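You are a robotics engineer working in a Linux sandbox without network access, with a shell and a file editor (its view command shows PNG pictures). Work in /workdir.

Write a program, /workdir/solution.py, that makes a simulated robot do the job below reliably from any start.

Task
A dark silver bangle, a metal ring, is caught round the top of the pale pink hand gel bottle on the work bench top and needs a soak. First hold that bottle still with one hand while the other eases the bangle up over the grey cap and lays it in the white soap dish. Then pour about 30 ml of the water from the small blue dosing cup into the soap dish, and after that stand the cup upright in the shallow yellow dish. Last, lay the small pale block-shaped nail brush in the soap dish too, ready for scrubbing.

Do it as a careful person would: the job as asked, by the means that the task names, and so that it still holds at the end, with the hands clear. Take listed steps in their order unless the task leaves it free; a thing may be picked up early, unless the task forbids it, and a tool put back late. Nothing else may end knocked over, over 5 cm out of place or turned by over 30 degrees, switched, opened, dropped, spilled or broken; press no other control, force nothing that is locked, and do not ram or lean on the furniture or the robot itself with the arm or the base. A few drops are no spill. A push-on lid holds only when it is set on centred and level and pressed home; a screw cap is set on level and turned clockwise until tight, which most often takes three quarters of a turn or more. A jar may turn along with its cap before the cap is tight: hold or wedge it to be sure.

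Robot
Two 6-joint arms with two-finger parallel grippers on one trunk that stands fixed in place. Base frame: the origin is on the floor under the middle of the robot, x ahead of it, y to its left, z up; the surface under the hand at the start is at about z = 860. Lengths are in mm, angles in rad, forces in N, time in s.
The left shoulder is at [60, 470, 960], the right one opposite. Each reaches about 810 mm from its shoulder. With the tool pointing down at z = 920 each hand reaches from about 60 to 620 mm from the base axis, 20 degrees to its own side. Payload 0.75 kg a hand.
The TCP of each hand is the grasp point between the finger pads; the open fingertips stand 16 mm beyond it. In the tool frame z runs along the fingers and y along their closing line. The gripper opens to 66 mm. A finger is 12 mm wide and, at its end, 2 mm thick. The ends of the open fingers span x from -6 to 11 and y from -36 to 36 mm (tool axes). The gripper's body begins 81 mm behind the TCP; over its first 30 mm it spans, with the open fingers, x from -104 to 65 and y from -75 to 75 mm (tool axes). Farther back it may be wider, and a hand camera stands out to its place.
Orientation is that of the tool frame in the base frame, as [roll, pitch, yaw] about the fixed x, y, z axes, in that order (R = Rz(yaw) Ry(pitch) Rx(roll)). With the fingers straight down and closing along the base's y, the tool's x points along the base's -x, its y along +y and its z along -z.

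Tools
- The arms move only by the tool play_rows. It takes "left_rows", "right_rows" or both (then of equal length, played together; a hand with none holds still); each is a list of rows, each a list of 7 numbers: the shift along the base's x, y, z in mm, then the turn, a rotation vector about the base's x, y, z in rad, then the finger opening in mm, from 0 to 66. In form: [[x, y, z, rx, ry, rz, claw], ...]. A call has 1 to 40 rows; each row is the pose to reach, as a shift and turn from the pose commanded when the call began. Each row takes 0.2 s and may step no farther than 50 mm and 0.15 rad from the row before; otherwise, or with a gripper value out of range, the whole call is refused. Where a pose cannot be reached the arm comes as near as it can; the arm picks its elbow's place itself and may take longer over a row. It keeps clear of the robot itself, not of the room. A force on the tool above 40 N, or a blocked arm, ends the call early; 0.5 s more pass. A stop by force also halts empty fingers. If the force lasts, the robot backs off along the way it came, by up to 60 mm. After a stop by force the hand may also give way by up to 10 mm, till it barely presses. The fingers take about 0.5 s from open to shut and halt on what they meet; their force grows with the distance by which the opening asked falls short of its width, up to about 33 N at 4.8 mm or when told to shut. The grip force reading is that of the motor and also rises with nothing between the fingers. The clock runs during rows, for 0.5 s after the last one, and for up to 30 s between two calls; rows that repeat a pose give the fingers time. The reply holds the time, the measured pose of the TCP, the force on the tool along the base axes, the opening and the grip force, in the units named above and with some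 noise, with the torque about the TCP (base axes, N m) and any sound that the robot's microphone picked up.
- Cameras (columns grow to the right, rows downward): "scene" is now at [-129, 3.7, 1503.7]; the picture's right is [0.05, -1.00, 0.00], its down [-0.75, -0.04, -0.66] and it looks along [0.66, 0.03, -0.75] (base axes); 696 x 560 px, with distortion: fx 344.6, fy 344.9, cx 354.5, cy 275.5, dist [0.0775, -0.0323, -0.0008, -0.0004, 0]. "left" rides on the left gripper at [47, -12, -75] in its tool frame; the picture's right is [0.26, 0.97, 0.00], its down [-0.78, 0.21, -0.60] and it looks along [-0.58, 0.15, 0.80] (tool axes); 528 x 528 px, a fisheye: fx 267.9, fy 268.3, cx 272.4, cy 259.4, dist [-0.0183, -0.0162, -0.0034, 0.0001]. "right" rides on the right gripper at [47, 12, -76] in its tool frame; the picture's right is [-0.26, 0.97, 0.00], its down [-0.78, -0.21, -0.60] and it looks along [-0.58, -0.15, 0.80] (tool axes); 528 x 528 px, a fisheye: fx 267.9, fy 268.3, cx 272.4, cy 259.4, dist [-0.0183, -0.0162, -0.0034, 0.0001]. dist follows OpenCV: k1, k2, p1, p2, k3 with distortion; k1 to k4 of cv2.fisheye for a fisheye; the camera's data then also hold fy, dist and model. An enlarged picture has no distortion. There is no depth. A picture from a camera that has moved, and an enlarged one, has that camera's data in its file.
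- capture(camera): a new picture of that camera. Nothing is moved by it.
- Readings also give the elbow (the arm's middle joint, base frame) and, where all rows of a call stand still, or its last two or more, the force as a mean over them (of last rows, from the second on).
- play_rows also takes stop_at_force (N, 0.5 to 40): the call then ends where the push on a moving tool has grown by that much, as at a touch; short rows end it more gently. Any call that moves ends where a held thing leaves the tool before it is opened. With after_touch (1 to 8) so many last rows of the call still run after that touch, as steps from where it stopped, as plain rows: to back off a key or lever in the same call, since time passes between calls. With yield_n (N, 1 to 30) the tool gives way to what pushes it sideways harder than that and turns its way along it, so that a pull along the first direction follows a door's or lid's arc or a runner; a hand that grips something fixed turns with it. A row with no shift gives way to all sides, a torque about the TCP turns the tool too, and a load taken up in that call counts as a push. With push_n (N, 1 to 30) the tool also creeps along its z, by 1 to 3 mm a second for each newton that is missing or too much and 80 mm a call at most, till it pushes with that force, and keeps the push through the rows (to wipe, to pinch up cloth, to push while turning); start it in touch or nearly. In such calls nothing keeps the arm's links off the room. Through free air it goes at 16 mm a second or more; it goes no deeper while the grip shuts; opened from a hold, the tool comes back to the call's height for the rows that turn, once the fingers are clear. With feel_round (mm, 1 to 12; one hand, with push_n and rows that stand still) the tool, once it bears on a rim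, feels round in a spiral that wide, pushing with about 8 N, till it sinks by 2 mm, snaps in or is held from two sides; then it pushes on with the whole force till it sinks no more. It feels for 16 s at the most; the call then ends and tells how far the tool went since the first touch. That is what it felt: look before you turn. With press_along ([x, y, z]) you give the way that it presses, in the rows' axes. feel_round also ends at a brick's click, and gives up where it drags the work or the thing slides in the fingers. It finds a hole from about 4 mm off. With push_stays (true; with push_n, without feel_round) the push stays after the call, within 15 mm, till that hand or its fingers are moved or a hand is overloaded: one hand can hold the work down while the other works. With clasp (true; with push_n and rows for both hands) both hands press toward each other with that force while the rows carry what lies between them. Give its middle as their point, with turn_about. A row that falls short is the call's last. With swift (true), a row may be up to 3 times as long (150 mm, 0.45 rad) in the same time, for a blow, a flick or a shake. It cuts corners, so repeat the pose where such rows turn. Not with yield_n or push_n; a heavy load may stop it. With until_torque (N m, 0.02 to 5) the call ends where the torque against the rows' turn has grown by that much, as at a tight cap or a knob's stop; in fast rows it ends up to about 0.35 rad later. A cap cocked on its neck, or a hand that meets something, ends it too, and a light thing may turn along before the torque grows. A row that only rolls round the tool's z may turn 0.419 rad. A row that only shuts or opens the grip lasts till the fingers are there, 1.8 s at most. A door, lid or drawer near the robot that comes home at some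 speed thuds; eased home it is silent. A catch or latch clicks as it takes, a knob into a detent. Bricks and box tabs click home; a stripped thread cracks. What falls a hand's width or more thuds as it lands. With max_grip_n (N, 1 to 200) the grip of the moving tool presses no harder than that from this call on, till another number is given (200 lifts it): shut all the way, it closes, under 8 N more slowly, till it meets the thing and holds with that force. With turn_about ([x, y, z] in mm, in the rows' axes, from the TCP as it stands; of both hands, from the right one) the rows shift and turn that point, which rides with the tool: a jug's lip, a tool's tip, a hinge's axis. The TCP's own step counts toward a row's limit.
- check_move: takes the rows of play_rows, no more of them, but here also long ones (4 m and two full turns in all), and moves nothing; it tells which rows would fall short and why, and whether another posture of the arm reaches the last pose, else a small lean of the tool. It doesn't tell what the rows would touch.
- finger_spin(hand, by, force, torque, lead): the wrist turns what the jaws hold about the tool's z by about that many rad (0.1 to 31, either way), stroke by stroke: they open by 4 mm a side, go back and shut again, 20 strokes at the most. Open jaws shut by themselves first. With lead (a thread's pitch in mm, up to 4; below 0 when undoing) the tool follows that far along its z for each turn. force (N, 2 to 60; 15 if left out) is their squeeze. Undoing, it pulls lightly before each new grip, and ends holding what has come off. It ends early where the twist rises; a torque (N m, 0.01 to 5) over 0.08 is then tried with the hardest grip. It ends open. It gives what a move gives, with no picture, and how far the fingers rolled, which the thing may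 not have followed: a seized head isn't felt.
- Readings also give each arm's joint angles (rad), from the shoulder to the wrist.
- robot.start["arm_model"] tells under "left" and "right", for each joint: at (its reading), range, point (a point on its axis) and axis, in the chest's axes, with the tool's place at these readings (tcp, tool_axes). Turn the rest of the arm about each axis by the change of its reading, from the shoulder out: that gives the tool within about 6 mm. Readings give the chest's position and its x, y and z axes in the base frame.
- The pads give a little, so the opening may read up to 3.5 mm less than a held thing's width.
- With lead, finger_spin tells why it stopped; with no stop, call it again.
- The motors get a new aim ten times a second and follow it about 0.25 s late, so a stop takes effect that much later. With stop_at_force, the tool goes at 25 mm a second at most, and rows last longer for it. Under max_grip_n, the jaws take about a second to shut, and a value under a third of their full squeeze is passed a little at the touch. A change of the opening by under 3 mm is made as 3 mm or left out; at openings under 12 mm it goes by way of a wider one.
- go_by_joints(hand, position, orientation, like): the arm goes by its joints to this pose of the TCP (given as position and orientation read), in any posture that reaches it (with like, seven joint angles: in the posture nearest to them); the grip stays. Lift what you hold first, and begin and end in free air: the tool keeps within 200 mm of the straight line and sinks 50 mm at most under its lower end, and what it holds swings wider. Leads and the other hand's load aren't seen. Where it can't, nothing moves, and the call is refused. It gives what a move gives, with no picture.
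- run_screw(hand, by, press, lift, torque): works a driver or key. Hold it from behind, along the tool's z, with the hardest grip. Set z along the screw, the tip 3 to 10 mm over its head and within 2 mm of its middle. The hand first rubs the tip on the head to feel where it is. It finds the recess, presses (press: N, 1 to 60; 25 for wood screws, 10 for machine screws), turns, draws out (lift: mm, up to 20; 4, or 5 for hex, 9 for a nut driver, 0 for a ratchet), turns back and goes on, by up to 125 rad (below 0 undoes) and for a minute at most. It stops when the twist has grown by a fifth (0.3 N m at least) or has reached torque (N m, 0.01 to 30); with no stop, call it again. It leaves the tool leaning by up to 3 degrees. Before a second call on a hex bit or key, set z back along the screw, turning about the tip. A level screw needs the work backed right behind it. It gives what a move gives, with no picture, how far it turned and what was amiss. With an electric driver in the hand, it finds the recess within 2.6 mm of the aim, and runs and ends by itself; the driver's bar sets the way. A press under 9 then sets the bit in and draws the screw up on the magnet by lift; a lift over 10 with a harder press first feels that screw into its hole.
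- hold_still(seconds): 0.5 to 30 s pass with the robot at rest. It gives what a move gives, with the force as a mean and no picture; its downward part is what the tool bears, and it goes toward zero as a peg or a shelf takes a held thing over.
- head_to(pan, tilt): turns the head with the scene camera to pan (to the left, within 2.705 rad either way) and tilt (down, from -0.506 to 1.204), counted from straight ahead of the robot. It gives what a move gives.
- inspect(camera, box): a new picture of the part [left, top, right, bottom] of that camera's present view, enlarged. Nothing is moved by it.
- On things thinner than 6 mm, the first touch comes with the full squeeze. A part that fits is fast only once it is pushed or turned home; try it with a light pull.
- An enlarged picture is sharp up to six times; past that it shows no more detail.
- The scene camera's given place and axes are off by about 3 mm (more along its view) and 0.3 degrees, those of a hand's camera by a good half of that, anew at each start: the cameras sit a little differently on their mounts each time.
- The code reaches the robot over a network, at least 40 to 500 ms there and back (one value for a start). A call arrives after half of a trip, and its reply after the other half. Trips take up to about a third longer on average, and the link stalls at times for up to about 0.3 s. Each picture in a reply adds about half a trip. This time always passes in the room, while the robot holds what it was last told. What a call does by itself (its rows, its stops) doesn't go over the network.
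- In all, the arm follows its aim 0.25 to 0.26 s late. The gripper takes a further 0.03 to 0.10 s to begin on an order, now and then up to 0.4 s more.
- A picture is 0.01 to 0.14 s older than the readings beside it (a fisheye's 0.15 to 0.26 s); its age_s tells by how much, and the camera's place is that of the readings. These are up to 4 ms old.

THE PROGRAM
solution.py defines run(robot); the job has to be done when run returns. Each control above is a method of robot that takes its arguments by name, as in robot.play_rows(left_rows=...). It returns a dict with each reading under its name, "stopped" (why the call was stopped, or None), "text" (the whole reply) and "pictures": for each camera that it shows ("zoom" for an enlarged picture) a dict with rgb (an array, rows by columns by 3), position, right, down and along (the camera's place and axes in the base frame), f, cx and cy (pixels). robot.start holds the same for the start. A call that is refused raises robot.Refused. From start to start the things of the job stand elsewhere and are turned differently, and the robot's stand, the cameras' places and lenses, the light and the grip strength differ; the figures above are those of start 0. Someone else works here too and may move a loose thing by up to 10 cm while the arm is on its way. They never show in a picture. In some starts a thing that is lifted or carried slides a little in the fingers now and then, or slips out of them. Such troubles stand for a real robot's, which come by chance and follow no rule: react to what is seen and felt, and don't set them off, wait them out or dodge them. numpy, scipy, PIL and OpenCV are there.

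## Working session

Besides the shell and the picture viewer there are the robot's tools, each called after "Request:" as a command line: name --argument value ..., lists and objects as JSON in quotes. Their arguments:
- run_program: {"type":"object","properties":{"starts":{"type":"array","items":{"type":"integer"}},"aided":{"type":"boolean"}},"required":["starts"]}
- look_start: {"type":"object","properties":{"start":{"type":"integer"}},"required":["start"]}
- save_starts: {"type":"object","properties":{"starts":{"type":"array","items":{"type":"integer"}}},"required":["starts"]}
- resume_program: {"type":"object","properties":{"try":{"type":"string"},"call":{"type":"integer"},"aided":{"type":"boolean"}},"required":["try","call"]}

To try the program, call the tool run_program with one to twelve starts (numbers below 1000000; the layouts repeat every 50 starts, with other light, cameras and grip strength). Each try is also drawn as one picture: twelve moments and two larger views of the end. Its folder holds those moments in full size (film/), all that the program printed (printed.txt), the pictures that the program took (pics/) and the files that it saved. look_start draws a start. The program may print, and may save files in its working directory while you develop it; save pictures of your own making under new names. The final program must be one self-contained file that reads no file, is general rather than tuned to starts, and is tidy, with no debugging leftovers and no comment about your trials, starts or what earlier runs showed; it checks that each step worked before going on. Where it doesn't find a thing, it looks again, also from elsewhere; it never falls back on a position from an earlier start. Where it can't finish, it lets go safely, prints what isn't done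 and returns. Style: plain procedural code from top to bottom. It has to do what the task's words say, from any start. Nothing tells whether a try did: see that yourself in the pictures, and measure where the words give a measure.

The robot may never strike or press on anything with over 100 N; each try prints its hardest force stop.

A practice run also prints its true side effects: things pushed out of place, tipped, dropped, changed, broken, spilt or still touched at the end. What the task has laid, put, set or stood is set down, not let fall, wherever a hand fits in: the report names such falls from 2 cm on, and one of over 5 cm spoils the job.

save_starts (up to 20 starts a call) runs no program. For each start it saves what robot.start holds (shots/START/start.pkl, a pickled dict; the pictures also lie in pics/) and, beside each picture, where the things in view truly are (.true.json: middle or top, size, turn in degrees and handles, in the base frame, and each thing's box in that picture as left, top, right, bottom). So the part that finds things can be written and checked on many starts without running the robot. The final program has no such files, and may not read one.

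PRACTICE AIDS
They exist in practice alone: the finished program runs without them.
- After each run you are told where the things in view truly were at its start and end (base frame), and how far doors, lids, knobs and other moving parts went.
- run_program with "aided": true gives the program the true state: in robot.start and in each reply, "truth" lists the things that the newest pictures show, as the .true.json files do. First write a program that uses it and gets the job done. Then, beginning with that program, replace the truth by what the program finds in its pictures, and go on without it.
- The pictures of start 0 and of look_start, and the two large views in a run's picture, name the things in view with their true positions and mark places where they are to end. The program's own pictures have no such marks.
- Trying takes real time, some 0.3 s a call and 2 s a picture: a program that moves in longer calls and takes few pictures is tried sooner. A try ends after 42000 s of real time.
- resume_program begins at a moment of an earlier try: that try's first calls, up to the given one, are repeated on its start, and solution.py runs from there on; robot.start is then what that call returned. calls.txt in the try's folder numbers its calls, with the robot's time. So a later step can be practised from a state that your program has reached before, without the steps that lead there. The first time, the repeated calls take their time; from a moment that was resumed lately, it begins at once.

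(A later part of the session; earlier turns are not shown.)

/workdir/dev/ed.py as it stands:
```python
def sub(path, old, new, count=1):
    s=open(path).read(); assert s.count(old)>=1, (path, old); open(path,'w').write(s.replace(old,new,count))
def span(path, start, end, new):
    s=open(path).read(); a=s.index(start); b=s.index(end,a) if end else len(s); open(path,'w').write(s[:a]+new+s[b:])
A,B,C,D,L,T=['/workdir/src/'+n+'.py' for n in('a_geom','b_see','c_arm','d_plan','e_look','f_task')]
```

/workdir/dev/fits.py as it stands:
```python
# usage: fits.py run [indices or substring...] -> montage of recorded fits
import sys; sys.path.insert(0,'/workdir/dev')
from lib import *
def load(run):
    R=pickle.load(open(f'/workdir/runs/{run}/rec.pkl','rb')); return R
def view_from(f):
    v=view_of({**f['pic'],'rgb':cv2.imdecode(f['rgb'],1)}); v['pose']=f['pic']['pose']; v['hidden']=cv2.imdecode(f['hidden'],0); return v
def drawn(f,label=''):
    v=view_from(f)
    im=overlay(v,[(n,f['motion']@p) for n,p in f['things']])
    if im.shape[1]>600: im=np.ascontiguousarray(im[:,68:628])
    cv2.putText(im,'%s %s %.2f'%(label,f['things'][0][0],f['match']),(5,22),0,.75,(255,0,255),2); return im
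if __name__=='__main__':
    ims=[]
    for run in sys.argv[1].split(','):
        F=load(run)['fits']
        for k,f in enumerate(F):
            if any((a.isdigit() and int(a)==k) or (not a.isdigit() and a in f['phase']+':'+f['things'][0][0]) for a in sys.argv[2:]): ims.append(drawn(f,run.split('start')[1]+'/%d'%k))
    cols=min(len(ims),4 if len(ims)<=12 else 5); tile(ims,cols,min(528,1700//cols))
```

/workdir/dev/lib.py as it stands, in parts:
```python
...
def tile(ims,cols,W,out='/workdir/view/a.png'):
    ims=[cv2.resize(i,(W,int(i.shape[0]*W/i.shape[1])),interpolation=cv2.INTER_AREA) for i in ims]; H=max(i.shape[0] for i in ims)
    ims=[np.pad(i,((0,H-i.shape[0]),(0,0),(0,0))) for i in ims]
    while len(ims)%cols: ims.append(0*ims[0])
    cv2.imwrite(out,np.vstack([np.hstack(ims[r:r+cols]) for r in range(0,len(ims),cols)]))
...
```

Request:
run_program --starts '[114,140,108,131,106,123,137,121,138,101,113,128]' --aided true

```text
start 114: the program ran to its end; ended at 205 s after 120 calls; force stops 0; side effects: none; picture: runs/011_start114/film.png
truly, at the start (base frame, mm): hand gel bottle middle [490.0, -150.0, 926.0], turned 90.0 degrees; silver bangle middle [490.0, -150.0, 955.0], turned 90.0 degrees; soap dish top [424.0, -21.0, 865.0], turned -105.0 degrees; dosing cup middle [471.0, 93.0, 888.0], turned 109.0 degrees; soap dish middle [424.0, -21.0, 883.0], turned -105.0 degrees; coin dish top [439.0, 248.0, 863.0], turned -17.0 degrees; nail brush middle [540.0, -77.0, 866.0], turned -140.0 degrees; coin dish middle [439.0, 248.0, 870.0], turned -17.0 degrees; hand gel bottle cap middle [490.0, -150.0, 988.0], turned 90.0 degrees; soda cup middle [620.0, -740.0, 900.0], turned 90.0 degrees; travel pot middle [610.0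, -645.0, 892.0], turned 90.0 degrees; refill pot middle [630.0, -560.0, 900.0], turned 90.0 degrees; measuring jug middle [650.0, 100.0, 932.0], turned -170.0 degrees; kitchen scale middle [655.0, -920.0, 869.0], turned 0.0 degrees
truly, at the end (base frame, mm): hand gel bottle middle [491.0, -149.0, 927.0], turned 90.0 degrees; soap dish top [424.0, -21.0, 865.0], turned -105.0 degrees; dosing cup middle [439.0, 247.0, 892.0], turned 83.0 degrees; soap dish middle [424.0, -21.0, 883.0], turned -105.0 degrees; coin dish top [439.0, 248.0, 863.0], turned -17.0 degrees; nail brush middle [423.0, -19.0, 876.0], turned -88.0 degrees; coin dish middle [439.0, 248.0, 870.0], turned -17.0 degrees; hand gel bottle cap middle [491.0, -149.0, 989.0], turned 90.0 degrees; alarm test button middle [653.0, -412.0, 937.0], slid to -0.0 (shut 0.0, open 3.0); refill pot middle [630.0, -560.0, 900.0], turned 90.0 degrees; folded glasses middle [610.0, 290.0, 881.0], turned -98.0 degrees
truly, parts that move: alarm test button slides from 0 (shut) to 3 (open) mm: -0 at the start, -0 to -0 on the way, -0 at the end; tester probe arm turns from 0 (shut) to 105 (open) degrees: 100 at the start, 100 to 100 on the way, 100 at the end; dental drawer slides from 0 (shut) to 350 (open) mm: 0 at the start, 0 to 0 on the way, 0 at the end; ultrasonic start button slides from 0 (shut) to 3 (open) mm: -0 at the start, -0 to -0 on the way, -0 at the end; pegs drawer slides from 0 (shut) to 350 (open) mm: 0 at the start, 0 to 0 on the way, 0 at the end
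204 Done, with 30 ml poured.

start 140: the program ran to its end; ended at 210 s after 121 calls; force stops 0; side effects: none; picture: runs/011_start140/film.png
truly, at the start (base frame, mm): hand gel bottle middle [490.0, -200.0, 926.0], turned 90.0 degrees; silver bangle middle [490.0, -200.0, 955.0], turned 90.0 degrees; soap dish top [442.0, -16.0, 865.0], turned -90.0 degrees; dosing cup middle [502.0, 172.0, 888.0], turned -58.0 degrees; soap dish middle [442.0, -16.0, 883.0], turned -90.0 degrees; coin dish top [334.0, 130.0, 863.0], turned 119.0 degrees; nail brush middle [537.0, -118.0, 866.0], turned -172.0 degrees; coin dish middle [334.0, 130.0, 870.0], turned 119.0 degrees; hand gel bottle cap middle [490.0, -200.0, 988.0], turned 90.0 degrees; travel pot middle [610.0, -695.0, 892.0], turned 90.0 degrees; soda cup middle [620.0, -790.0, 900.0], turned 90.0 degrees; refill pot middle [630.0, -610.0, 900.0], turned 90.0 degrees; measuring jug middle [650.0, 50.0, 932.0], turned -170.0 degrees; folded glasses middle [610.0, 240.0, 881.0], turned -98.0 degrees
truly, at the end (base frame, mm): hand gel bottle middle [494.0, -200.0, 927.0], turned 90.0 degrees; soap dish top [442.0, -16.0, 865.0], turned -90.0 degrees; dosing cup middle [333.0, 129.0, 892.0], turned -77.0 degrees; soap dish middle [442.0, -16.0, 883.0], turned -90.0 degrees; coin dish top [334.0, 130.0, 863.0], turned 119.0 degrees; nail brush middle [439.0, -21.0, 877.0], turned -140.0 degrees; hand gel bottle cap middle [494.0, -200.0, 989.0], turned 90.0 degrees; alarm test button middle [653.0, -462.0, 937.0], slid to -0.0 (shut 0.0, open 3.0); rechargeable battery middle [620.0, -370.0, 885.0], turned 90.0 degrees; rechargeable battery middle [600.0, -320.0, 885.0], turned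 90.0 degrees; carbon monoxide alarm middle [651.0, -481.0, 899.0], turned -100.0 degrees; refill pot middle [630.0, -610.0, 900.0], turned 90.0 degrees
truly, parts that move: alarm test button slides from 0 (shut) to 3 (open) mm: -0 at the start, -0 to -0 on the way, -0 at the end; dental drawer slides from 0 (shut) to 350 (open) mm: 0 at the start, 0 to 0 on the way, 0 at the end; tester contact slides from 0 (shut) to 2 (open) mm: -0 at the start, -0 to -0 on the way, -0 at the end; alarm battery cover turns from 0 (shut) to 165 (open) degrees: 165 at the start, 165 to 165 on the way, 165 at the end; alarm battery contact slides from 0 (shut) to 2 (open) mm: -0 at the start, -0 to -0 on the way, -0 at the end; ultrasonic start button slides from 0 (shut) to 3 (open) mm: -0 at the start, -0 to -0 on the way, -0 at the end; ultrasonic cleaner lid turns from 0 (shut) to 105 (open) degrees: -0 at the start, -0 to -0 on the way, -0 at the end; pegs drawer slides from 0 (shut) to 350 (open) mm: 0 at the start, 0 to 0 on the way, 0 at the end
210 Done, with 30 ml poured.

start 108: the program ran to its end; ended at 185 s after 110 calls; force stops 0; side effects: none; picture: runs/011_start108/film.png
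truly, at the start (base frame, mm): hand gel bottle middle [490.0, -100.0, 926.0], turned 90.0 degrees; silver bangle middle [490.0, -100.0, 955.0], turned 90.0 degrees; soap dish top [529.0, 8.0, 865.0], turned -10.0 degrees; dosing cup middle [519.0, 335.0, 888.0], turned -68.0 degrees; soap dish middle [529.0, 8.0, 883.0], turned -10.0 degrees; coin dish top [398.0, 213.0, 863.0], turned -82.0 degrees; nail brush middle [420.0, -123.0, 866.0], turned 36.0 degrees; coin dish middle [398.0, 213.0, 870.0], turned -82.0 degrees; hand gel bottle cap middle [490.0, -100.0, 988.0], turned 90.0 degrees; soda cup middle [620.0, -690.0, 900.0], turned 90.0 degrees; travel pot middle [610.0, -595.0, 892.0], turned 90.0 degrees; refill pot middle [630.0, -510.0, 900.0], turned 90.0 degrees; kitchen scale middle [655.0, -870.0, 869.0], turned 0.0 degrees; measuring jug middle [650.0, 150.0, 932.0], turned -170.0 degrees
truly, at the end (base frame, mm): hand gel bottle middle [492.0, -99.0, 927.0], turned 90.0 degrees; soap dish top [530.0, 9.0, 865.0], turned -10.0 degrees; dosing cup middle [398.0, 211.0, 892.0], turned -92.0 degrees; soap dish middle [530.0, 9.0, 883.0], turned -10.0 degrees; coin dish top [398.0, 213.0, 863.0], turned -82.0 degrees; nail brush middle [528.0, 8.0, 876.0], turned 28.0 degrees; coin dish middle [398.0, 213.0, 870.0], turned -82.0 degrees; refill pot middle [630.0, -510.0, 900.0], turned 90.0 degrees; travel pot middle [610.0, -595.0, 892.0], turned 90.0 degrees; alarm test button middle [653.0, -362.0, 937.0], slid to -0.0 (shut 0.0, open 3.0); folded glasses middle [610.0, 340.0, 881.0], turned -98.0 degrees; alarm battery cover middle [707.0, -439.0, 965.0], turned to 165.0 degrees (shut 0.0, open 165.0)
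truly, parts that move: alarm test button slides from 0 (shut) to 3 (open) mm: -0 at the start, -0 to -0 on the way, -0 at the end; alarm battery cover turns from 0 (shut) to 165 (open) degrees: 165 at the start, 165 to 165 on the way, 165 at the end; dental drawer slides from 0 (shut) to 350 (open) mm: 0 at the start, 0 to 0 on the way, 0 at the end; ultrasonic start button slides from 0 (shut) to 3 (open) mm: -0 at the start, -0 to -0 on the way, -0 at the end; ultrasonic cleaner lid turns from 0 (shut) to 105 (open) degrees: -0 at the start, -0 to -0 on the way, -0 at the end; pegs drawer slides from 0 (shut) to 350 (open) mm: 0 at the start, 0 to 0 on the way, 0 at the end
183 Done, with 29 ml poured.

start 131: the program ran to its end; ended at 121 s after 68 calls; force stops 0; side effects: none; picture: runs/011_start131/film.png
truly, at the start (base frame, mm): hand gel bottle middle [440.0, -100.0, 926.0], turned 90.0 degrees; silver bangle middle [440.0, -100.0, 955.0], turned 90.0 degrees; soap dish top [440.0, 70.0, 865.0], turned 90.0 degrees; dosing cup middle [431.0, 318.0, 888.0], turned 177.0 degrees; soap dish middle [440.0, 70.0, 883.0], turned 90.0 degrees; coin dish top [297.0, 187.0, 863.0], turned 39.0 degrees; nail brush middle [366.0, 68.0, 866.0], turned 92.0 degrees; hand gel bottle cap middle [440.0, -100.0, 988.0], turned 90.0 degrees; coin dish middle [297.0, 187.0, 870.0], turned 39.0 degrees; rechargeable battery middle [570.0, -70.0, 885.0], turned 90.0 degrees; rechargeable battery middle [570.0, -170.0, 885.0], turned 90.0 degrees; rechargeable battery middle [550.0, -220.0, 885.0], turned 90.0 degrees; folded glasses middle [560.0, 340.0, 881.0], turned -98.0 degrees; measuring jug middle [600.0, 150.0, 932.0], turned -170.0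 degrees; rechargeable battery middle [570.0, -270.0, 885.0], turned 90.0 degrees
truly, at the end (base frame, mm): hand gel bottle middle [440.0, -100.0, 926.0], turned 90.0 degrees; silver bangle middle [440.0, -100.0, 955.0], turned 90.0 degrees; soap dish top [440.0, 70.0, 865.0], turned 90.0 degrees; dosing cup middle [431.0, 318.0, 888.0], turned 177.0 degrees; soap dish middle [440.0, 70.0, 883.0], turned 90.0 degrees; coin dish top [297.0, 187.0, 863.0], turned 39.0 degrees; nail brush middle [366.0, 68.0, 866.0], turned 92.0 degrees; refill pot middle [580.0, -510.0, 900.0], turned 90.0 degrees; travel pot middle [560.0, -595.0, 892.0], turned 90.0 degrees; folded glasses middle [560.0, 340.0, 881.0], turned -98.0 degrees; alarm test button middle [603.0, -362.0, 937.0], slid to -0.0 (shut 0.0, open 3.0); coin dish middle [297.0, 187.0, 870.0], turned 39.0 degrees; alarm battery cover middle [657.0, -439.0, 965.0], turned to 165.0 degrees (shut 0.0, open 165.0); carbon monoxide alarm middle [601.0, -381.0, 899.0], turned -100.0 degrees; soda cup middle [570.0, -690.0, 900.0], turned 90.0 degrees; rechargeable battery middle [570.0, -270.0, 885.0], turned 90.0 degrees
truly, parts that move: alarm test button slides from 0 (shut) to 3 (open) mm: -0 at the start, -0 to -0 on the way, -0 at the end; alarm battery cover turns from 0 (shut) to 165 (open) degrees: 165 at the start, 165 to 165 on the way, 165 at the end; dental drawer slides from 0 (shut) to 350 (open) mm: 0 at the start, 0 to 0 on the way, 0 at the end; tester contact slides from 0 (shut) to 2 (open) mm: -0 at the start, -0 to -0 on the way, -0 at the end
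23 Setback: the right hand does not see the bottle where it was
45 Setback: the right hand does not see the bottle where it was
68 Setback: the right hand does not see the bottle where it was
91 Setback: the right hand does not see the bottle where it was
114 Setback: the right hand does not see the bottle where it was
121 Not done: laying the bangle in the soap dish; pouring the water; standing the cup in the yellow dish; laying the brush in the soap dish

start 106: the program ran to its end; ended at 237 s after 149 calls; force stops 0; side effects: none; picture: runs/011_start106/film.png
truly, at the start (base frame, mm): hand gel bottle middle [440.0, -200.0, 926.0], turned 90.0 degrees; silver bangle middle [440.0, -200.0, 955.0], turned 90.0 degrees; soap dish top [509.0, -83.0, 865.0], turned -1.0 degrees; dosing cup middle [457.0, 193.0, 888.0], turned -58.0 degrees; soap dish middle [509.0, -83.0, 883.0], turned -1.0 degrees; coin dish top [315.0, 93.0, 863.0], turned -53.0 degrees; nail brush middle [274.0, -38.0, 866.0], turned 60.0 degrees; hand gel bottle cap middle [440.0, -200.0, 988.0], turned 90.0 degrees; coin dish middle [315.0, 93.0, 870.0], turned -53.0 degrees; rechargeable battery middle [570.0, -170.0, 885.0], turned 90.0 degrees; rechargeable battery middle [550.0, -320.0, 885.0], turned 90.0 degrees; rechargeable battery middle [570.0, -270.0, 885.0], turned 90.0 degrees; measuring jug middle [600.0, 50.0, 932.0], turned -170.0 degrees; rechargeable battery middle [570.0, -370.0, 885.0], turned 90.0 degrees; folded glasses middle [560.0, 240.0, 881.0], turned -98.0 degrees; comb middle [660.0, -150.0, 862.0], turned -92.0 degrees
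truly, at the end (base frame, mm): hand gel bottle middle [444.0, -196.0, 927.0], turned 89.0 degrees; soap dish top [554.0, -52.0, 865.0], turned -4.0 degrees; dosing cup middle [315.0, 91.0, 892.0], turned -95.0 degrees; soap dish middle [554.0, -52.0, 883.0], turned -4.0 degrees; coin dish top [315.0, 93.0, 863.0], turned -53.0 degrees; nail brush middle [552.0, -54.0, 877.0], turned 39.0 degrees; hand gel bottle cap middle [444.0, -196.0, 989.0], turned 89.0 degrees; alarm test button middle [603.0, -462.0, 937.0], slid to -0.0 (shut 0.0, open 3.0); carbon monoxide alarm middle [601.0, -481.0, 899.0], turned -100.0 degrees; rechargeable battery middle [570.0, -370.0, 885.0], turned 90.0 degrees; refill pot middle [580.0, -610.0, 900.0], turned 90.0 degrees; alarm battery cover middle [657.0, -539.0, 965.0], turned to 165.0 degrees (shut 0.0, open 165.0); rechargeable battery middle [550.0, -320.0, 885.0], turned 90.0 degrees; travel pot middle [560.0, -695.0, 892.0], turned 90.0 degrees; folded glasses middle [560.0, 240.0, 881.0], turned -98.0 degrees
truly, parts that move: alarm battery cover turns from 0 (shut) to 165 (open) degrees: 165 at the start, 165 to 165 on the way, 165 at the end; alarm test button slides from 0 (shut) to 3 (open) mm: -0 at the start, -0 to -0 on the way, -0 at the end; dental drawer slides from 0 (shut) to 350 (open) mm: 0 at the start, 0 to 0 on the way, 0 at the end; tester probe arm turns from 0 (shut) to 105 (open) degrees: 100 at the start, 100 to 100 on the way, 100 at the end; ultrasonic start button slides from 0 (shut) to 3 (open) mm: -0 at the start, -0 to -0 on the way, -0 at the end; pegs drawer slides from 0 (shut) to 350 (open) mm: 0 at the start, 0 to 0 on the way, 0 at the end; ultrasonic cleaner lid turns from 0 (shut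) to 105 (open) degrees: -0 at the start, -0 to -0 on the way, -0 at the end; steriliser button slides from 0 (shut) to 3 (open) mm: -0 at the start, -0 to -0 on the way, -0 at the end
18 Setback: the right hand does not see the bottle where it was
36 Setback: the right hand does not see the bottle where it was
83 Setback: the left hand does not see the soap dish where it was
236 Done, with 30 ml poured.

start 123: the program ran to its end; ended at 104 s after 68 calls; force stops 0; side effects: none; picture: runs/011_start123/film.png
truly, at the start (base frame, mm): hand gel bottle middle [440.0, -200.0, 926.0], turned 90.0 degrees; silver bangle middle [440.0, -200.0, 955.0], turned 90.0 degrees; soap dish top [513.0, -86.0, 865.0], turned 2.0 degrees; dosing cup middle [422.0, 126.0, 888.0], turned -85.0 degrees; soap dish middle [513.0, -86.0, 883.0], turned 2.0 degrees; coin dish top [318.0, 112.0, 863.0], turned -92.0 degrees; nail brush middle [350.0, -101.0, 866.0], turned 88.0 degrees; hand gel bottle cap middle [440.0, -200.0, 988.0], turned 90.0 degrees; coin dish middle [318.0, 112.0, 870.0], turned -92.0 degrees; rechargeable battery middle [550.0, -220.0, 885.0], turned 90.0 degrees; rechargeable battery middle [570.0, -170.0, 885.0], turned 90.0 degrees; rechargeable battery middle [570.0, -270.0, 885.0], turned 90.0 degrees; rechargeable battery middle [550.0, -320.0, 885.0], turned 90.0 degrees; measuring jug middle [600.0, 50.0, 932.0], turned -170.0 degrees; folded glasses middle [560.0, 240.0, 881.0], turned -98.0 degrees; rechargeable battery middle [570.0, -370.0, 885.0], turned 90.0 degrees
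truly, at the end (base frame, mm): hand gel bottle middle [438.0, -184.0, 927.0], turned 90.0 degrees; silver bangle middle [436.0, -185.0, 955.0], turned 95.0 degrees; soap dish top [513.0, -86.0, 865.0], turned 2.0 degrees; dosing cup middle [422.0, 126.0, 888.0], turned -85.0 degrees; soap dish middle [513.0, -86.0, 883.0], turned 2.0 degrees; coin dish top [318.0, 112.0, 863.0], turned -92.0 degrees; nail brush middle [350.0, -101.0, 866.0], turned 88.0 degrees; alarm test button middle [603.0, -462.0, 937.0], slid to -0.0 (shut 0.0, open 3.0); hand gel bottle cap middle [438.0, -184.0, 989.0], turned 90.0 degrees; carbon monoxide alarm middle [601.0, -481.0, 899.0], turned -100.0 degrees; rechargeable battery middle [570.0, -370.0, 885.0], turned 90.0 degrees; refill pot middle [580.0, -610.0, 900.0], turned 90.0 degrees; alarm battery cover middle [657.0, -539.0, 965.0], turned to 165.0 degrees (shut 0.0, open 165.0); rechargeable battery middle [550.0, -320.0, 885.0], turned 90.0 degrees; travel pot middle [560.0, -695.0, 892.0], turned 90.0 degrees; folded glasses middle [560.0, 240.0, 881.0], turned -98.0 degrees
truly, parts that move: alarm test button slides from 0 (shut) to 3 (open) mm: -0 at the start, -0 to -0 on the way, -0 at the end; alarm battery cover turns from 0 (shut) to 165 (open) degrees: 165 at the start, 165 to 165 on the way, 165 at the end; dental drawer slides from 0 (shut) to 350 (open) mm: 0 at the start, 0 to 0 on the way, 0 at the end; tester contact slides from 0 (shut) to 2 (open) mm: -0 at the start, -0 to -0 on the way, -0 at the end
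20 Setback: the right hand does not see the bottle where it was
39 Setback: the right hand does not see the bottle where it was
59 Setback: the right hand does not see the bottle where it was
78 Setback: the right hand does not see the bottle where it was
97 Setback: the right hand does not see the bottle where it was
104 Not done: laying the bangle in the soap dish; pouring the water; standing the cup in the yellow dish; laying the brush in the soap dish

start 137: the program ran to its end; ended at 193 s after 112 calls; force stops 0; side effects: none; picture: runs/011_start137/film.png
truly, at the start (base frame, mm): hand gel bottle middle [440.0, -200.0, 926.0], turned 90.0 degrees; silver bangle middle [440.0, -200.0, 955.0], turned 90.0 degrees; soap dish top [471.0, -99.0, 865.0], turned 9.0 degrees; dosing cup middle [476.0, 198.0, 888.0], turned 159.0 degrees; soap dish middle [471.0, -99.0, 883.0], turned 9.0 degrees; coin dish top [306.0, 22.0, 863.0], turned 64.0 degrees; nail brush middle [311.0, -132.0, 866.0], turned -165.0 degrees; hand gel bottle cap middle [440.0, -200.0, 988.0], turned 90.0 degrees; coin dish middle [306.0, 22.0, 870.0], turned 64.0 degrees; rechargeable battery middle [550.0, -220.0, 885.0], turned 90.0 degrees; rechargeable battery middle [570.0, -170.0, 885.0], turned 90.0 degrees; rechargeable battery middle [550.0, -320.0, 885.0], turned 90.0 degrees; rechargeable battery middle [570.0, -270.0, 885.0], turned 90.0 degrees; measuring jug middle [600.0, 50.0, 932.0], turned -170.0 degrees; rechargeable battery middle [570.0, -370.0, 885.0], turned 90.0 degrees; folded glasses middle [560.0, 240.0, 881.0], turned -98.0 degrees
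truly, at the end (base frame, mm): hand gel bottle middle [447.0, -198.0, 927.0], turned 90.0 degrees; soap dish top [471.0, -99.0, 865.0], turned 9.0 degrees; dosing cup middle [304.0, 22.0, 892.0], turned 131.0 degrees; soap dish middle [471.0, -99.0, 883.0], turned 9.0 degrees; coin dish top [306.0, 22.0, 863.0], turned 64.0 degrees; nail brush middle [471.0, -99.0, 883.0], turned -155.0 degrees; hand gel bottle cap middle [447.0, -198.0, 989.0], turned 90.0 degrees; alarm test button middle [603.0, -462.0, 937.0], slid to -0.0 (shut 0.0, open 3.0); rechargeable battery middle [570.0, -370.0, 885.0], turned 90.0 degrees; carbon monoxide alarm middle [602.0, -480.0, 899.0], turned -100.0 degrees; rechargeable battery middle [550.0, -320.0, 885.0], turned 90.0 degrees; refill pot middle [580.0, -610.0, 900.0], turned 90.0 degrees; alarm battery cover middle [657.0, -538.0, 965.0], turned to 165.0 degrees (shut 0.0, open 165.0); travel pot middle [560.0, -695.0, 892.0], turned 90.0 degrees; folded glasses middle [560.0, 240.0, 881.0], turned -98.0 degrees; rechargeable battery middle [570.0, -270.0, 885.0], turned 90.0 degrees
truly, parts that move: alarm test button slides from 0 (shut) to 3 (open) mm: -0 at the start, -0 to -0 on the way, -0 at the end; alarm battery cover turns from 0 (shut) to 165 (open) degrees: 165 at the start, 165 to 165 on the way, 165 at the end; dental drawer slides from 0 (shut) to 350 (open) mm: 0 at the start, 0 to 0 on the way, 0 at the end; ultrasonic start button slides from 0 (shut) to 3 (open) mm: -0 at the start, -0 to -0 on the way, -0 at the end; pegs drawer slides from 0 (shut) to 350 (open) mm: 0 at the start, 0 to 0 on the way, 0 at the end; ultrasonic cleaner lid turns from 0 (shut) to 105 (open) degrees: -0 at the start, -0 to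 -0 on the way, -0 at the end
191 Done, with 28 ml poured.

start 121: the program ran to its end; ended at 555 s after 283 calls; force stops 0; side effects: none; picture: runs/011_start121/film.png
truly, at the start (base frame, mm): hand gel bottle middle [490.0, -150.0, 926.0], turned 90.0 degrees; silver bangle middle [490.0, -150.0, 955.0], turned 90.0 degrees; soap dish top [435.0, -14.0, 865.0], turned 165.0 degrees; dosing cup middle [457.0, 255.0, 888.0], turned 36.0 degrees; soap dish middle [435.0, -14.0, 883.0], turned 165.0 degrees; coin dish top [406.0, 120.0, 863.0], turned 2.0 degrees; nail brush middle [429.0, -170.0, 866.0], turned 87.0 degrees; hand gel bottle cap middle [490.0, -150.0, 988.0], turned 90.0 degrees; coin dish middle [406.0, 120.0, 870.0], turned 2.0 degrees; rechargeable battery middle [600.0, -170.0, 885.0], turned 90.0 degrees; rechargeable battery middle [600.0, -270.0, 885.0], turned 90.0 degrees; rechargeable battery middle [620.0, -220.0, 885.0], turned 90.0 degrees; rechargeable battery middle [620.0, -120.0, 885.0], turned 90.0 degrees; rechargeable battery middle [620.0, -320.0, 885.0], turned 90.0 degrees; measuring jug middle [650.0, 100.0, 932.0], turned -170.0 degrees
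truly, at the end (base frame, mm): hand gel bottle middle [493.0, -149.0, 927.0], turned 89.0 degrees; soap dish top [435.0, -14.0, 865.0], turned 165.0 degrees; dosing cup middle [406.0, 125.0, 892.0], turned 2.0 degrees; soap dish middle [435.0, -14.0, 883.0], turned 165.0 degrees; coin dish top [407.0, 123.0, 863.0], turned 3.0 degrees; nail brush middle [428.0, -12.0, 882.0], turned 78.0 degrees; hand gel bottle cap middle [493.0, -149.0, 989.0], turned 89.0 degrees; alarm test button middle [653.0, -412.0, 937.0], slid to -0.0 (shut 0.0, open 3.0); refill pot middle [630.0, -560.0, 900.0], turned 90.0 degrees
truly, parts that move: alarm test button slides from 0 (shut) to 3 (open) mm: -0 at the start, -0 to -0 on the way, -0 at the end; alarm battery cover turns from 0 (shut) to 165 (open) degrees: 165 at the start, 165 to 165 on the way, 165 at the end; dental drawer slides from 0 (shut) to 350 (open) mm: 0 at the start, 0 to 0 on the way, 0 at the end; tester contact slides from 0 (shut) to 2 (open) mm: -0 at the start, -0 to -0 on the way, -0 at the end; ultrasonic start button slides from 0 (shut) to 3 (open) mm: -0 at the start, -0 to -0 on the way, -0 at the end; pegs drawer slides from 0 (shut) to 350 (open) mm: 0 at the start, 0 to 0 on the way, 0 at the end; tester probe arm turns from 0 (shut) to 105 (open) degrees: 100 at the start, 100 to 100 on the way, 100 at the end; teal toothbrush button slides from 0 (shut) to 3 (open) mm: -0 at the start, -0 to -0 on the way, -0 at the end
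300 Setback: the brush does not lie in the soap dish
355 Setback: the right hand does not see the brush where it was
421 Setback: the right hand does not see the brush where it was
488 Setback: the right hand does not see the brush where it was
550 Setback: the right hand does not see the brush where it was
555 Not done: laying the brush in the soap dish

start 138: the program ran to its end; ended at 207 s after 121 calls; force stops 0; side effects: none; picture: runs/011_start138/film.png
truly, at the start (base frame, mm): hand gel bottle middle [490.0, -150.0, 926.0], turned 90.0 degrees; silver bangle middle [490.0, -150.0, 955.0], turned 90.0 degrees; soap dish top [457.0, 30.0, 865.0], turned -94.0 degrees; dosing cup middle [508.0, 261.0, 888.0], turned 99.0 degrees; soap dish middle [457.0, 30.0, 883.0], turned -94.0 degrees; coin dish top [379.0, 265.0, 863.0], turned -26.0 degrees; nail brush middle [397.0, -86.0, 866.0], turned -54.0 degrees; coin dish middle [379.0, 265.0, 870.0], turned -26.0 degrees; soda cup middle [620.0, -740.0, 900.0], turned 90.0 degrees; travel pot middle [610.0, -645.0, 892.0], turned 90.0 degrees; hand gel bottle cap middle [490.0, -150.0, 988.0], turned 90.0 degrees; refill pot middle [630.0, -560.0, 900.0], turned 90.0 degrees; measuring jug middle [650.0, 100.0, 932.0], turned -170.0 degrees; kitchen scale middle [655.0, -920.0, 869.0], turned 0.0 degrees; alarm battery cover middle [707.0, -489.0, 965.0], turned to 165.0 degrees (shut 0.0, open 165.0); folded glasses middle [610.0, 290.0, 881.0], turned -98.0 degrees
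truly, at the end (base frame, mm): hand gel bottle middle [492.0, -149.0, 927.0], turned 90.0 degrees; soap dish top [463.0, 29.0, 865.0], turned -93.0 degrees; dosing cup middle [379.0, 264.0, 892.0], turned 86.0 degrees; soap dish middle [463.0, 29.0, 883.0], turned -93.0 degrees; coin dish top [379.0, 265.0, 863.0], turned -26.0 degrees; nail brush middle [461.0, 32.0, 877.0], turned -49.0 degrees; coin dish middle [379.0, 265.0, 870.0], turned -26.0 degrees; hand gel bottle cap middle [492.0, -149.0, 989.0], turned 90.0 degrees; alarm test button middle [653.0, -412.0, 937.0], slid to -0.0 (shut 0.0, open 3.0); refill pot middle [630.0, -560.0, 900.0], turned 90.0 degrees; carbon monoxide alarm middle [651.0, -431.0, 899.0], turned -100.0 degrees; travel pot middle [610.0, -645.0, 892.0], turned 90.0 degrees
truly, parts that move: alarm battery cover turns from 0 (shut) to 165 (open) degrees: 165 at the start, 165 to 165 on the way, 165 at the end; alarm test button slides from 0 (shut) to 3 (open) mm: -0 at the start, -0 to -0 on the way, -0 at the end; tester probe arm turns from 0 (shut) to 105 (open) degrees: 100 at the start, 100 to 100 on the way, 100 at the end; dental drawer slides from 0 (shut) to 350 (open) mm: 0 at the start, 0 to 0 on the way, 0 at the end; ultrasonic start button slides from 0 (shut) to 3 (open) mm: -0 at the start, -0 to -0 on the way, -0 at the end; ultrasonic cleaner lid turns from 0 (shut) to 105 (open) degrees: -0 at the start, -0 to -0 on the way, -0 at the end; pegs drawer slides from 0 (shut) to 350 (open) mm: 0 at the start, 0 to 0 on the way, 0 at the end
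207 Done, with 28 ml poured.

start 101: the program ran to its end; ended at 208 s after 116 calls; force stops 0; side effects: none; picture: runs/011_start101/film.png
truly, at the start (base frame, mm): hand gel bottle middle [490.0, -150.0, 926.0], turned 90.0 degrees; silver bangle middle [490.0, -150.0, 955.0], turned 90.0 degrees; soap dish top [490.0, 20.0, 865.0], turned 90.0 degrees; dosing cup middle [465.0, 212.0, 888.0], turned -172.0 degrees; soap dish middle [490.0, 20.0, 883.0], turned 90.0 degrees; coin dish top [366.0, 61.0, 863.0], turned 174.0 degrees; nail brush middle [348.0, -123.0, 866.0], turned 25.0 degrees; hand gel bottle cap middle [490.0, -150.0, 988.0], turned 90.0 degrees; coin dish middle [366.0, 61.0, 870.0], turned 174.0 degrees; rechargeable battery middle [600.0, -170.0, 885.0], turned 90.0 degrees; rechargeable battery middle [600.0, -270.0, 885.0], turned 90.0 degrees; rechargeable battery middle [620.0, -120.0, 885.0], turned 90.0 degrees; rechargeable battery middle [620.0, -220.0, 885.0], turned 90.0 degrees; rechargeable battery middle [620.0, -320.0, 885.0], turned 90.0 degrees; measuring jug middle [650.0, 100.0, 932.0], turned -170.0 degrees; folded glasses middle [610.0, 290.0, 881.0], turned -98.0 degrees
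truly, at the end (base frame, mm): hand gel bottle middle [493.0, -150.0, 927.0], turned 89.0 degrees; soap dish top [490.0, 20.0, 865.0], turned 90.0 degrees; dosing cup middle [366.0, 61.0, 892.0], turned 168.0 degrees; soap dish middle [490.0, 20.0, 883.0], turned 90.0 degrees; coin dish top [366.0, 61.0, 863.0], turned 174.0 degrees; nail brush middle [486.0, 17.0, 877.0], turned 37.0 degrees; hand gel bottle cap middle [493.0, -150.0, 989.0], turned 89.0 degrees; alarm test button middle [653.0, -412.0, 937.0], slid to -0.0 (shut 0.0, open 3.0); refill pot middle [630.0, -560.0, 900.0], turned 90.0 degrees; carbon monoxide alarm middle [651.0, -431.0, 899.0], turned -100.0 degrees; travel pot middle [610.0, -645.0, 892.0], turned 90.0 degrees; folded glasses middle [610.0, 290.0, 881.0], turned -98.0 degrees; alarm battery cover middle [707.0, -489.0, 965.0], turned to 165.0 degrees (shut 0.0, open 165.0)
truly, parts that move: alarm test button slides from 0 (shut) to 3 (open) mm: -0 at the start, -0 to -0 on the way, -0 at the end; alarm battery cover turns from 0 (shut) to 165 (open) degrees: 165 at the start, 165 to 165 on the way, 165 at the end; dental drawer slides from 0 (shut) to 350 (open) mm: 0 at the start, 0 to 0 on the way, 0 at the end; tester contact slides from 0 (shut) to 2 (open) mm: -0 at the start, -0 to -0 on the way, -0 at the end; ultrasonic start button slides from 0 (shut) to 3 (open) mm: -0 at the start, -0 to -0 on the way, -0 at the end; pegs drawer slides from 0 (shut) to 350 (open) mm: 0 at the start, 0 to 0 on the way, 0 at the end; alarm battery contact slides from 0 (shut) to 2 (open) mm: -0 at the start, -0 to -0 on the way, -0 at the end
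208 Done, with 30 ml poured.

start 113: the program ran to its end; ended at 210 s after 118 calls; force stops 0; side effects: none; picture: runs/011_start113/film.png
truly, at the start (base frame, mm): hand gel bottle middle [490.0, -200.0, 926.0], turned 90.0 degrees; silver bangle middle [490.0, -200.0, 955.0], turned 90.0 degrees; soap dish top [488.0, -82.0, 865.0], turned -91.0 degrees; dosing cup middle [462.0, 237.0, 888.0], turned 122.0 degrees; soap dish middle [488.0, -82.0, 883.0], turned -91.0 degrees; coin dish top [332.0, -12.0, 863.0], turned 176.0 degrees; nail brush middle [369.0, -109.0, 866.0], turned 134.0 degrees; hand gel bottle cap middle [490.0, -200.0, 988.0], turned 90.0 degrees; coin dish middle [332.0, -12.0, 870.0], turned 176.0 degrees; rechargeable battery middle [600.0, -220.0, 885.0], turned 90.0 degrees; rechargeable battery middle [600.0, -320.0, 885.0], turned 90.0 degrees; rechargeable battery middle [620.0, -170.0, 885.0], turned 90.0 degrees; folded glasses middle [610.0, 240.0, 881.0], turned -98.0 degrees; rechargeable battery middle [620.0, -270.0, 885.0], turned 90.0 degrees; measuring jug middle [650.0, 50.0, 932.0], turned -170.0 degrees
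truly, at the end (base frame, mm): hand gel bottle middle [494.0, -200.0, 927.0], turned 90.0 degrees; soap dish top [488.0, -82.0, 865.0], turned -91.0 degrees; dosing cup middle [332.0, -13.0, 892.0], turned 99.0 degrees; soap dish middle [488.0, -82.0, 883.0], turned -91.0 degrees; coin dish top [332.0, -12.0, 863.0], turned 176.0 degrees; nail brush middle [492.0, -77.0, 883.0], turned 135.0 degrees; hand gel bottle cap middle [494.0, -200.0, 989.0], turned 90.0 degrees; alarm test button middle [653.0, -462.0, 937.0], slid to -0.0 (shut 0.0, open 3.0); rechargeable battery middle [620.0, -370.0, 885.0], turned 90.0 degrees; rechargeable battery middle [600.0, -320.0, 885.0], turned 90.0 degrees; carbon monoxide alarm middle [652.0, -480.0, 899.0], turned -100.0 degrees; refill pot middle [630.0, -610.0, 900.0], turned 90.0 degrees
truly, parts that move: alarm test button slides from 0 (shut) to 3 (open) mm: -0 at the start, -0 to -0 on the way, -0 at the end; dental drawer slides from 0 (shut) to 350 (open) mm: 0 at the start, 0 to 0 on the way, 0 at the end; tester contact slides from 0 (shut) to 2 (open) mm: -0 at the start, -0 to -0 on the way, -0 at the end; alarm battery cover turns from 0 (shut) to 165 (open) degrees: 165 at the start, 165 to 165 on the way, 165 at the end; ultrasonic start button slides from 0 (shut) to 3 (open) mm: -0 at the start, -0 to -0 on the way, -0 at the end; pegs drawer slides from 0 (shut) to 350 (open) mm: 0 at the start, 0 to 0 on the way, 0 at the end
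208 Done, with 29 ml poured.

start 128: the program ran to its end; ended at 223 s after 139 calls; force stops 0; side effects: none; picture: runs/011_start128/film.png
truly, at the start (base frame, mm): hand gel bottle middle [440.0, -100.0, 926.0], turned 90.0 degrees; silver bangle middle [440.0, -100.0, 955.0], turned 90.0 degrees; soap dish top [488.0, 7.0, 865.0], turned -4.0 degrees; dosing cup middle [397.0, 232.0, 888.0], turned 93.0 degrees; soap dish middle [488.0, 7.0, 883.0], turned -4.0 degrees; coin dish top [291.0, 278.0, 863.0], turned -155.0 degrees; nail brush middle [305.0, -84.0, 866.0], turned -11.0 degrees; hand gel bottle cap middle [440.0, -100.0, 988.0], turned 90.0 degrees; coin dish middle [291.0, 278.0, 870.0], turned -155.0 degrees; measuring jug middle [600.0, 150.0, 932.0], turned -170.0 degrees; folded glasses middle [560.0, 340.0, 881.0], turned -98.0 degrees; rechargeable battery middle [550.0, -220.0, 885.0], turned 90.0 degrees; rechargeable battery middle [570.0, -70.0, 885.0], turned 90.0 degrees; rechargeable battery middle [570.0, -170.0, 885.0], turned 90.0 degrees; rechargeable battery middle [570.0, -270.0, 885.0], turned 90.0 degrees; gum shield middle [663.0, 256.0, 867.0], turned 110.0 degrees
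truly, at the end (base frame, mm): hand gel bottle middle [442.0, -99.0, 927.0], turned 90.0 degrees; soap dish top [487.0, 9.0, 865.0], turned -5.0 degrees; dosing cup middle [289.0, 276.0, 892.0], turned 86.0 degrees; soap dish middle [487.0, 9.0, 883.0], turned -5.0 degrees; coin dish top [291.0, 278.0, 863.0], turned -155.0 degrees; nail brush middle [492.0, 8.0, 877.0], turned -16.0 degrees; coin dish middle [291.0, 278.0, 870.0], turned -155.0 degrees; refill pot middle [580.0, -510.0, 900.0], turned 90.0 degrees; travel pot middle [560.0, -595.0, 892.0], turned 90.0 degrees; alarm test button middle [603.0, -362.0, 937.0], slid to -0.0 (shut 0.0, open 3.0); alarm battery cover middle [657.0, -439.0, 965.0], turned to 165.0 degrees (shut 0.0, open 165.0); folded glasses middle [560.0, 340.0, 881.0], turned -98.0 degrees; carbon monoxide alarm middle [601.0, -381.0, 899.0], turned -100.0 degrees; soda cup middle [570.0, -690.0, 900.0], turned 90.0 degrees; rechargeable battery middle [570.0, -270.0, 885.0], turned 90.0 degrees; hand gel bottle cap middle [442.0, -99.0, 989.0], turned 90.0 degrees
truly, parts that move: alarm test button slides from 0 (shut) to 3 (open) mm: -0 at the start, -0 to -0 on the way, -0 at the end; alarm battery cover turns from 0 (shut) to 165 (open) degrees: 165 at the start, 165 to 165 on the way, 165 at the end; dental drawer slides from 0 (shut) to 350 (open) mm: 0 at the start, 0 to 0 on the way, 0 at the end; ultrasonic start button slides from 0 (shut) to 3 (open) mm: -0 at the start, -0 to -0 on the way, -0 at the end; pegs drawer slides from 0 (shut) to 350 (open) mm: 0 at the start, 0 to 0 on the way, 0 at the end; alarm battery contact slides from 0 (shut) to 2 (open) mm: -0 at the start, -0 to -0 on the way, -0 at the end
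18 Setback: the right hand does not see the bottle where it was
35 Setback: the right hand does not see the bottle where it was
222 Done, with 32 ml poured.
```

```bash
cd /workdir
for r in runs/011_*; do echo -n "${r#runs/011_start}: "; grep -E 'FIT.*look (bottle|bangle)' $r/log.txt | sed -E 's/.*look (bo|ba)[a-z]* match ([0-9.]+).*/\1\2/' | tr '\n' ' '; echo; done; python dev/fits.py 011_start131,011_start123,011_start106,011_start128 hold_bottle/look >/dev/null; python - <<'E'
import sys; sys.path.insert(0,'/workdir/dev')
from fits import *
ims=[]
for run in (131,123,106,128):
    F=[(k,f) for k,f in enumerate(load(f'011_start{run}')['fits']) if 'hold_bottle/look' in f['phase']]
    ims+=[drawn(f,f'{run}/{k}') for k,f in F[:2]]
tile(ims,4,450)
E
```

```text
101: bo0.63 bo0.50 ba0.62 ba0.59 ba0.64 
106: bo0.63 bo0.27 bo0.59 bo0.27 bo0.54 bo0.46 ba0.59 ba0.56 ba0.56 
108: bo0.65 bo0.53 ba0.62 ba0.59 ba0.63 
113: bo0.68 bo0.55 ba0.68 ba0.59 ba0.62 
114: bo0.65 bo0.62 ba0.65 ba0.53 ba0.65 
121: bo0.64 bo0.49 ba0.59 ba0.58 ba0.67 
123: bo0.63 bo0.27 bo0.67 bo0.30 bo0.58 bo0.32 bo0.56 bo0.34 bo0.65 bo0.34 
128: bo0.65 bo0.37 bo0.64 bo0.45 bo0.63 bo0.60 ba0.62 ba0.62 ba0.61 
131: bo0.63 bo0.33 bo0.65 bo0.31 bo0.65 bo0.32 bo0.66 bo0.31 bo0.66 bo0.30 
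137: bo0.61 bo0.48 ba0.59 ba0.52 ba0.61 
138: bo0.69 bo0.56 ba0.61 ba0.57 ba0.65 
140: bo0.67 bo0.58 ba0.66 ba0.57 ba0.59 
```

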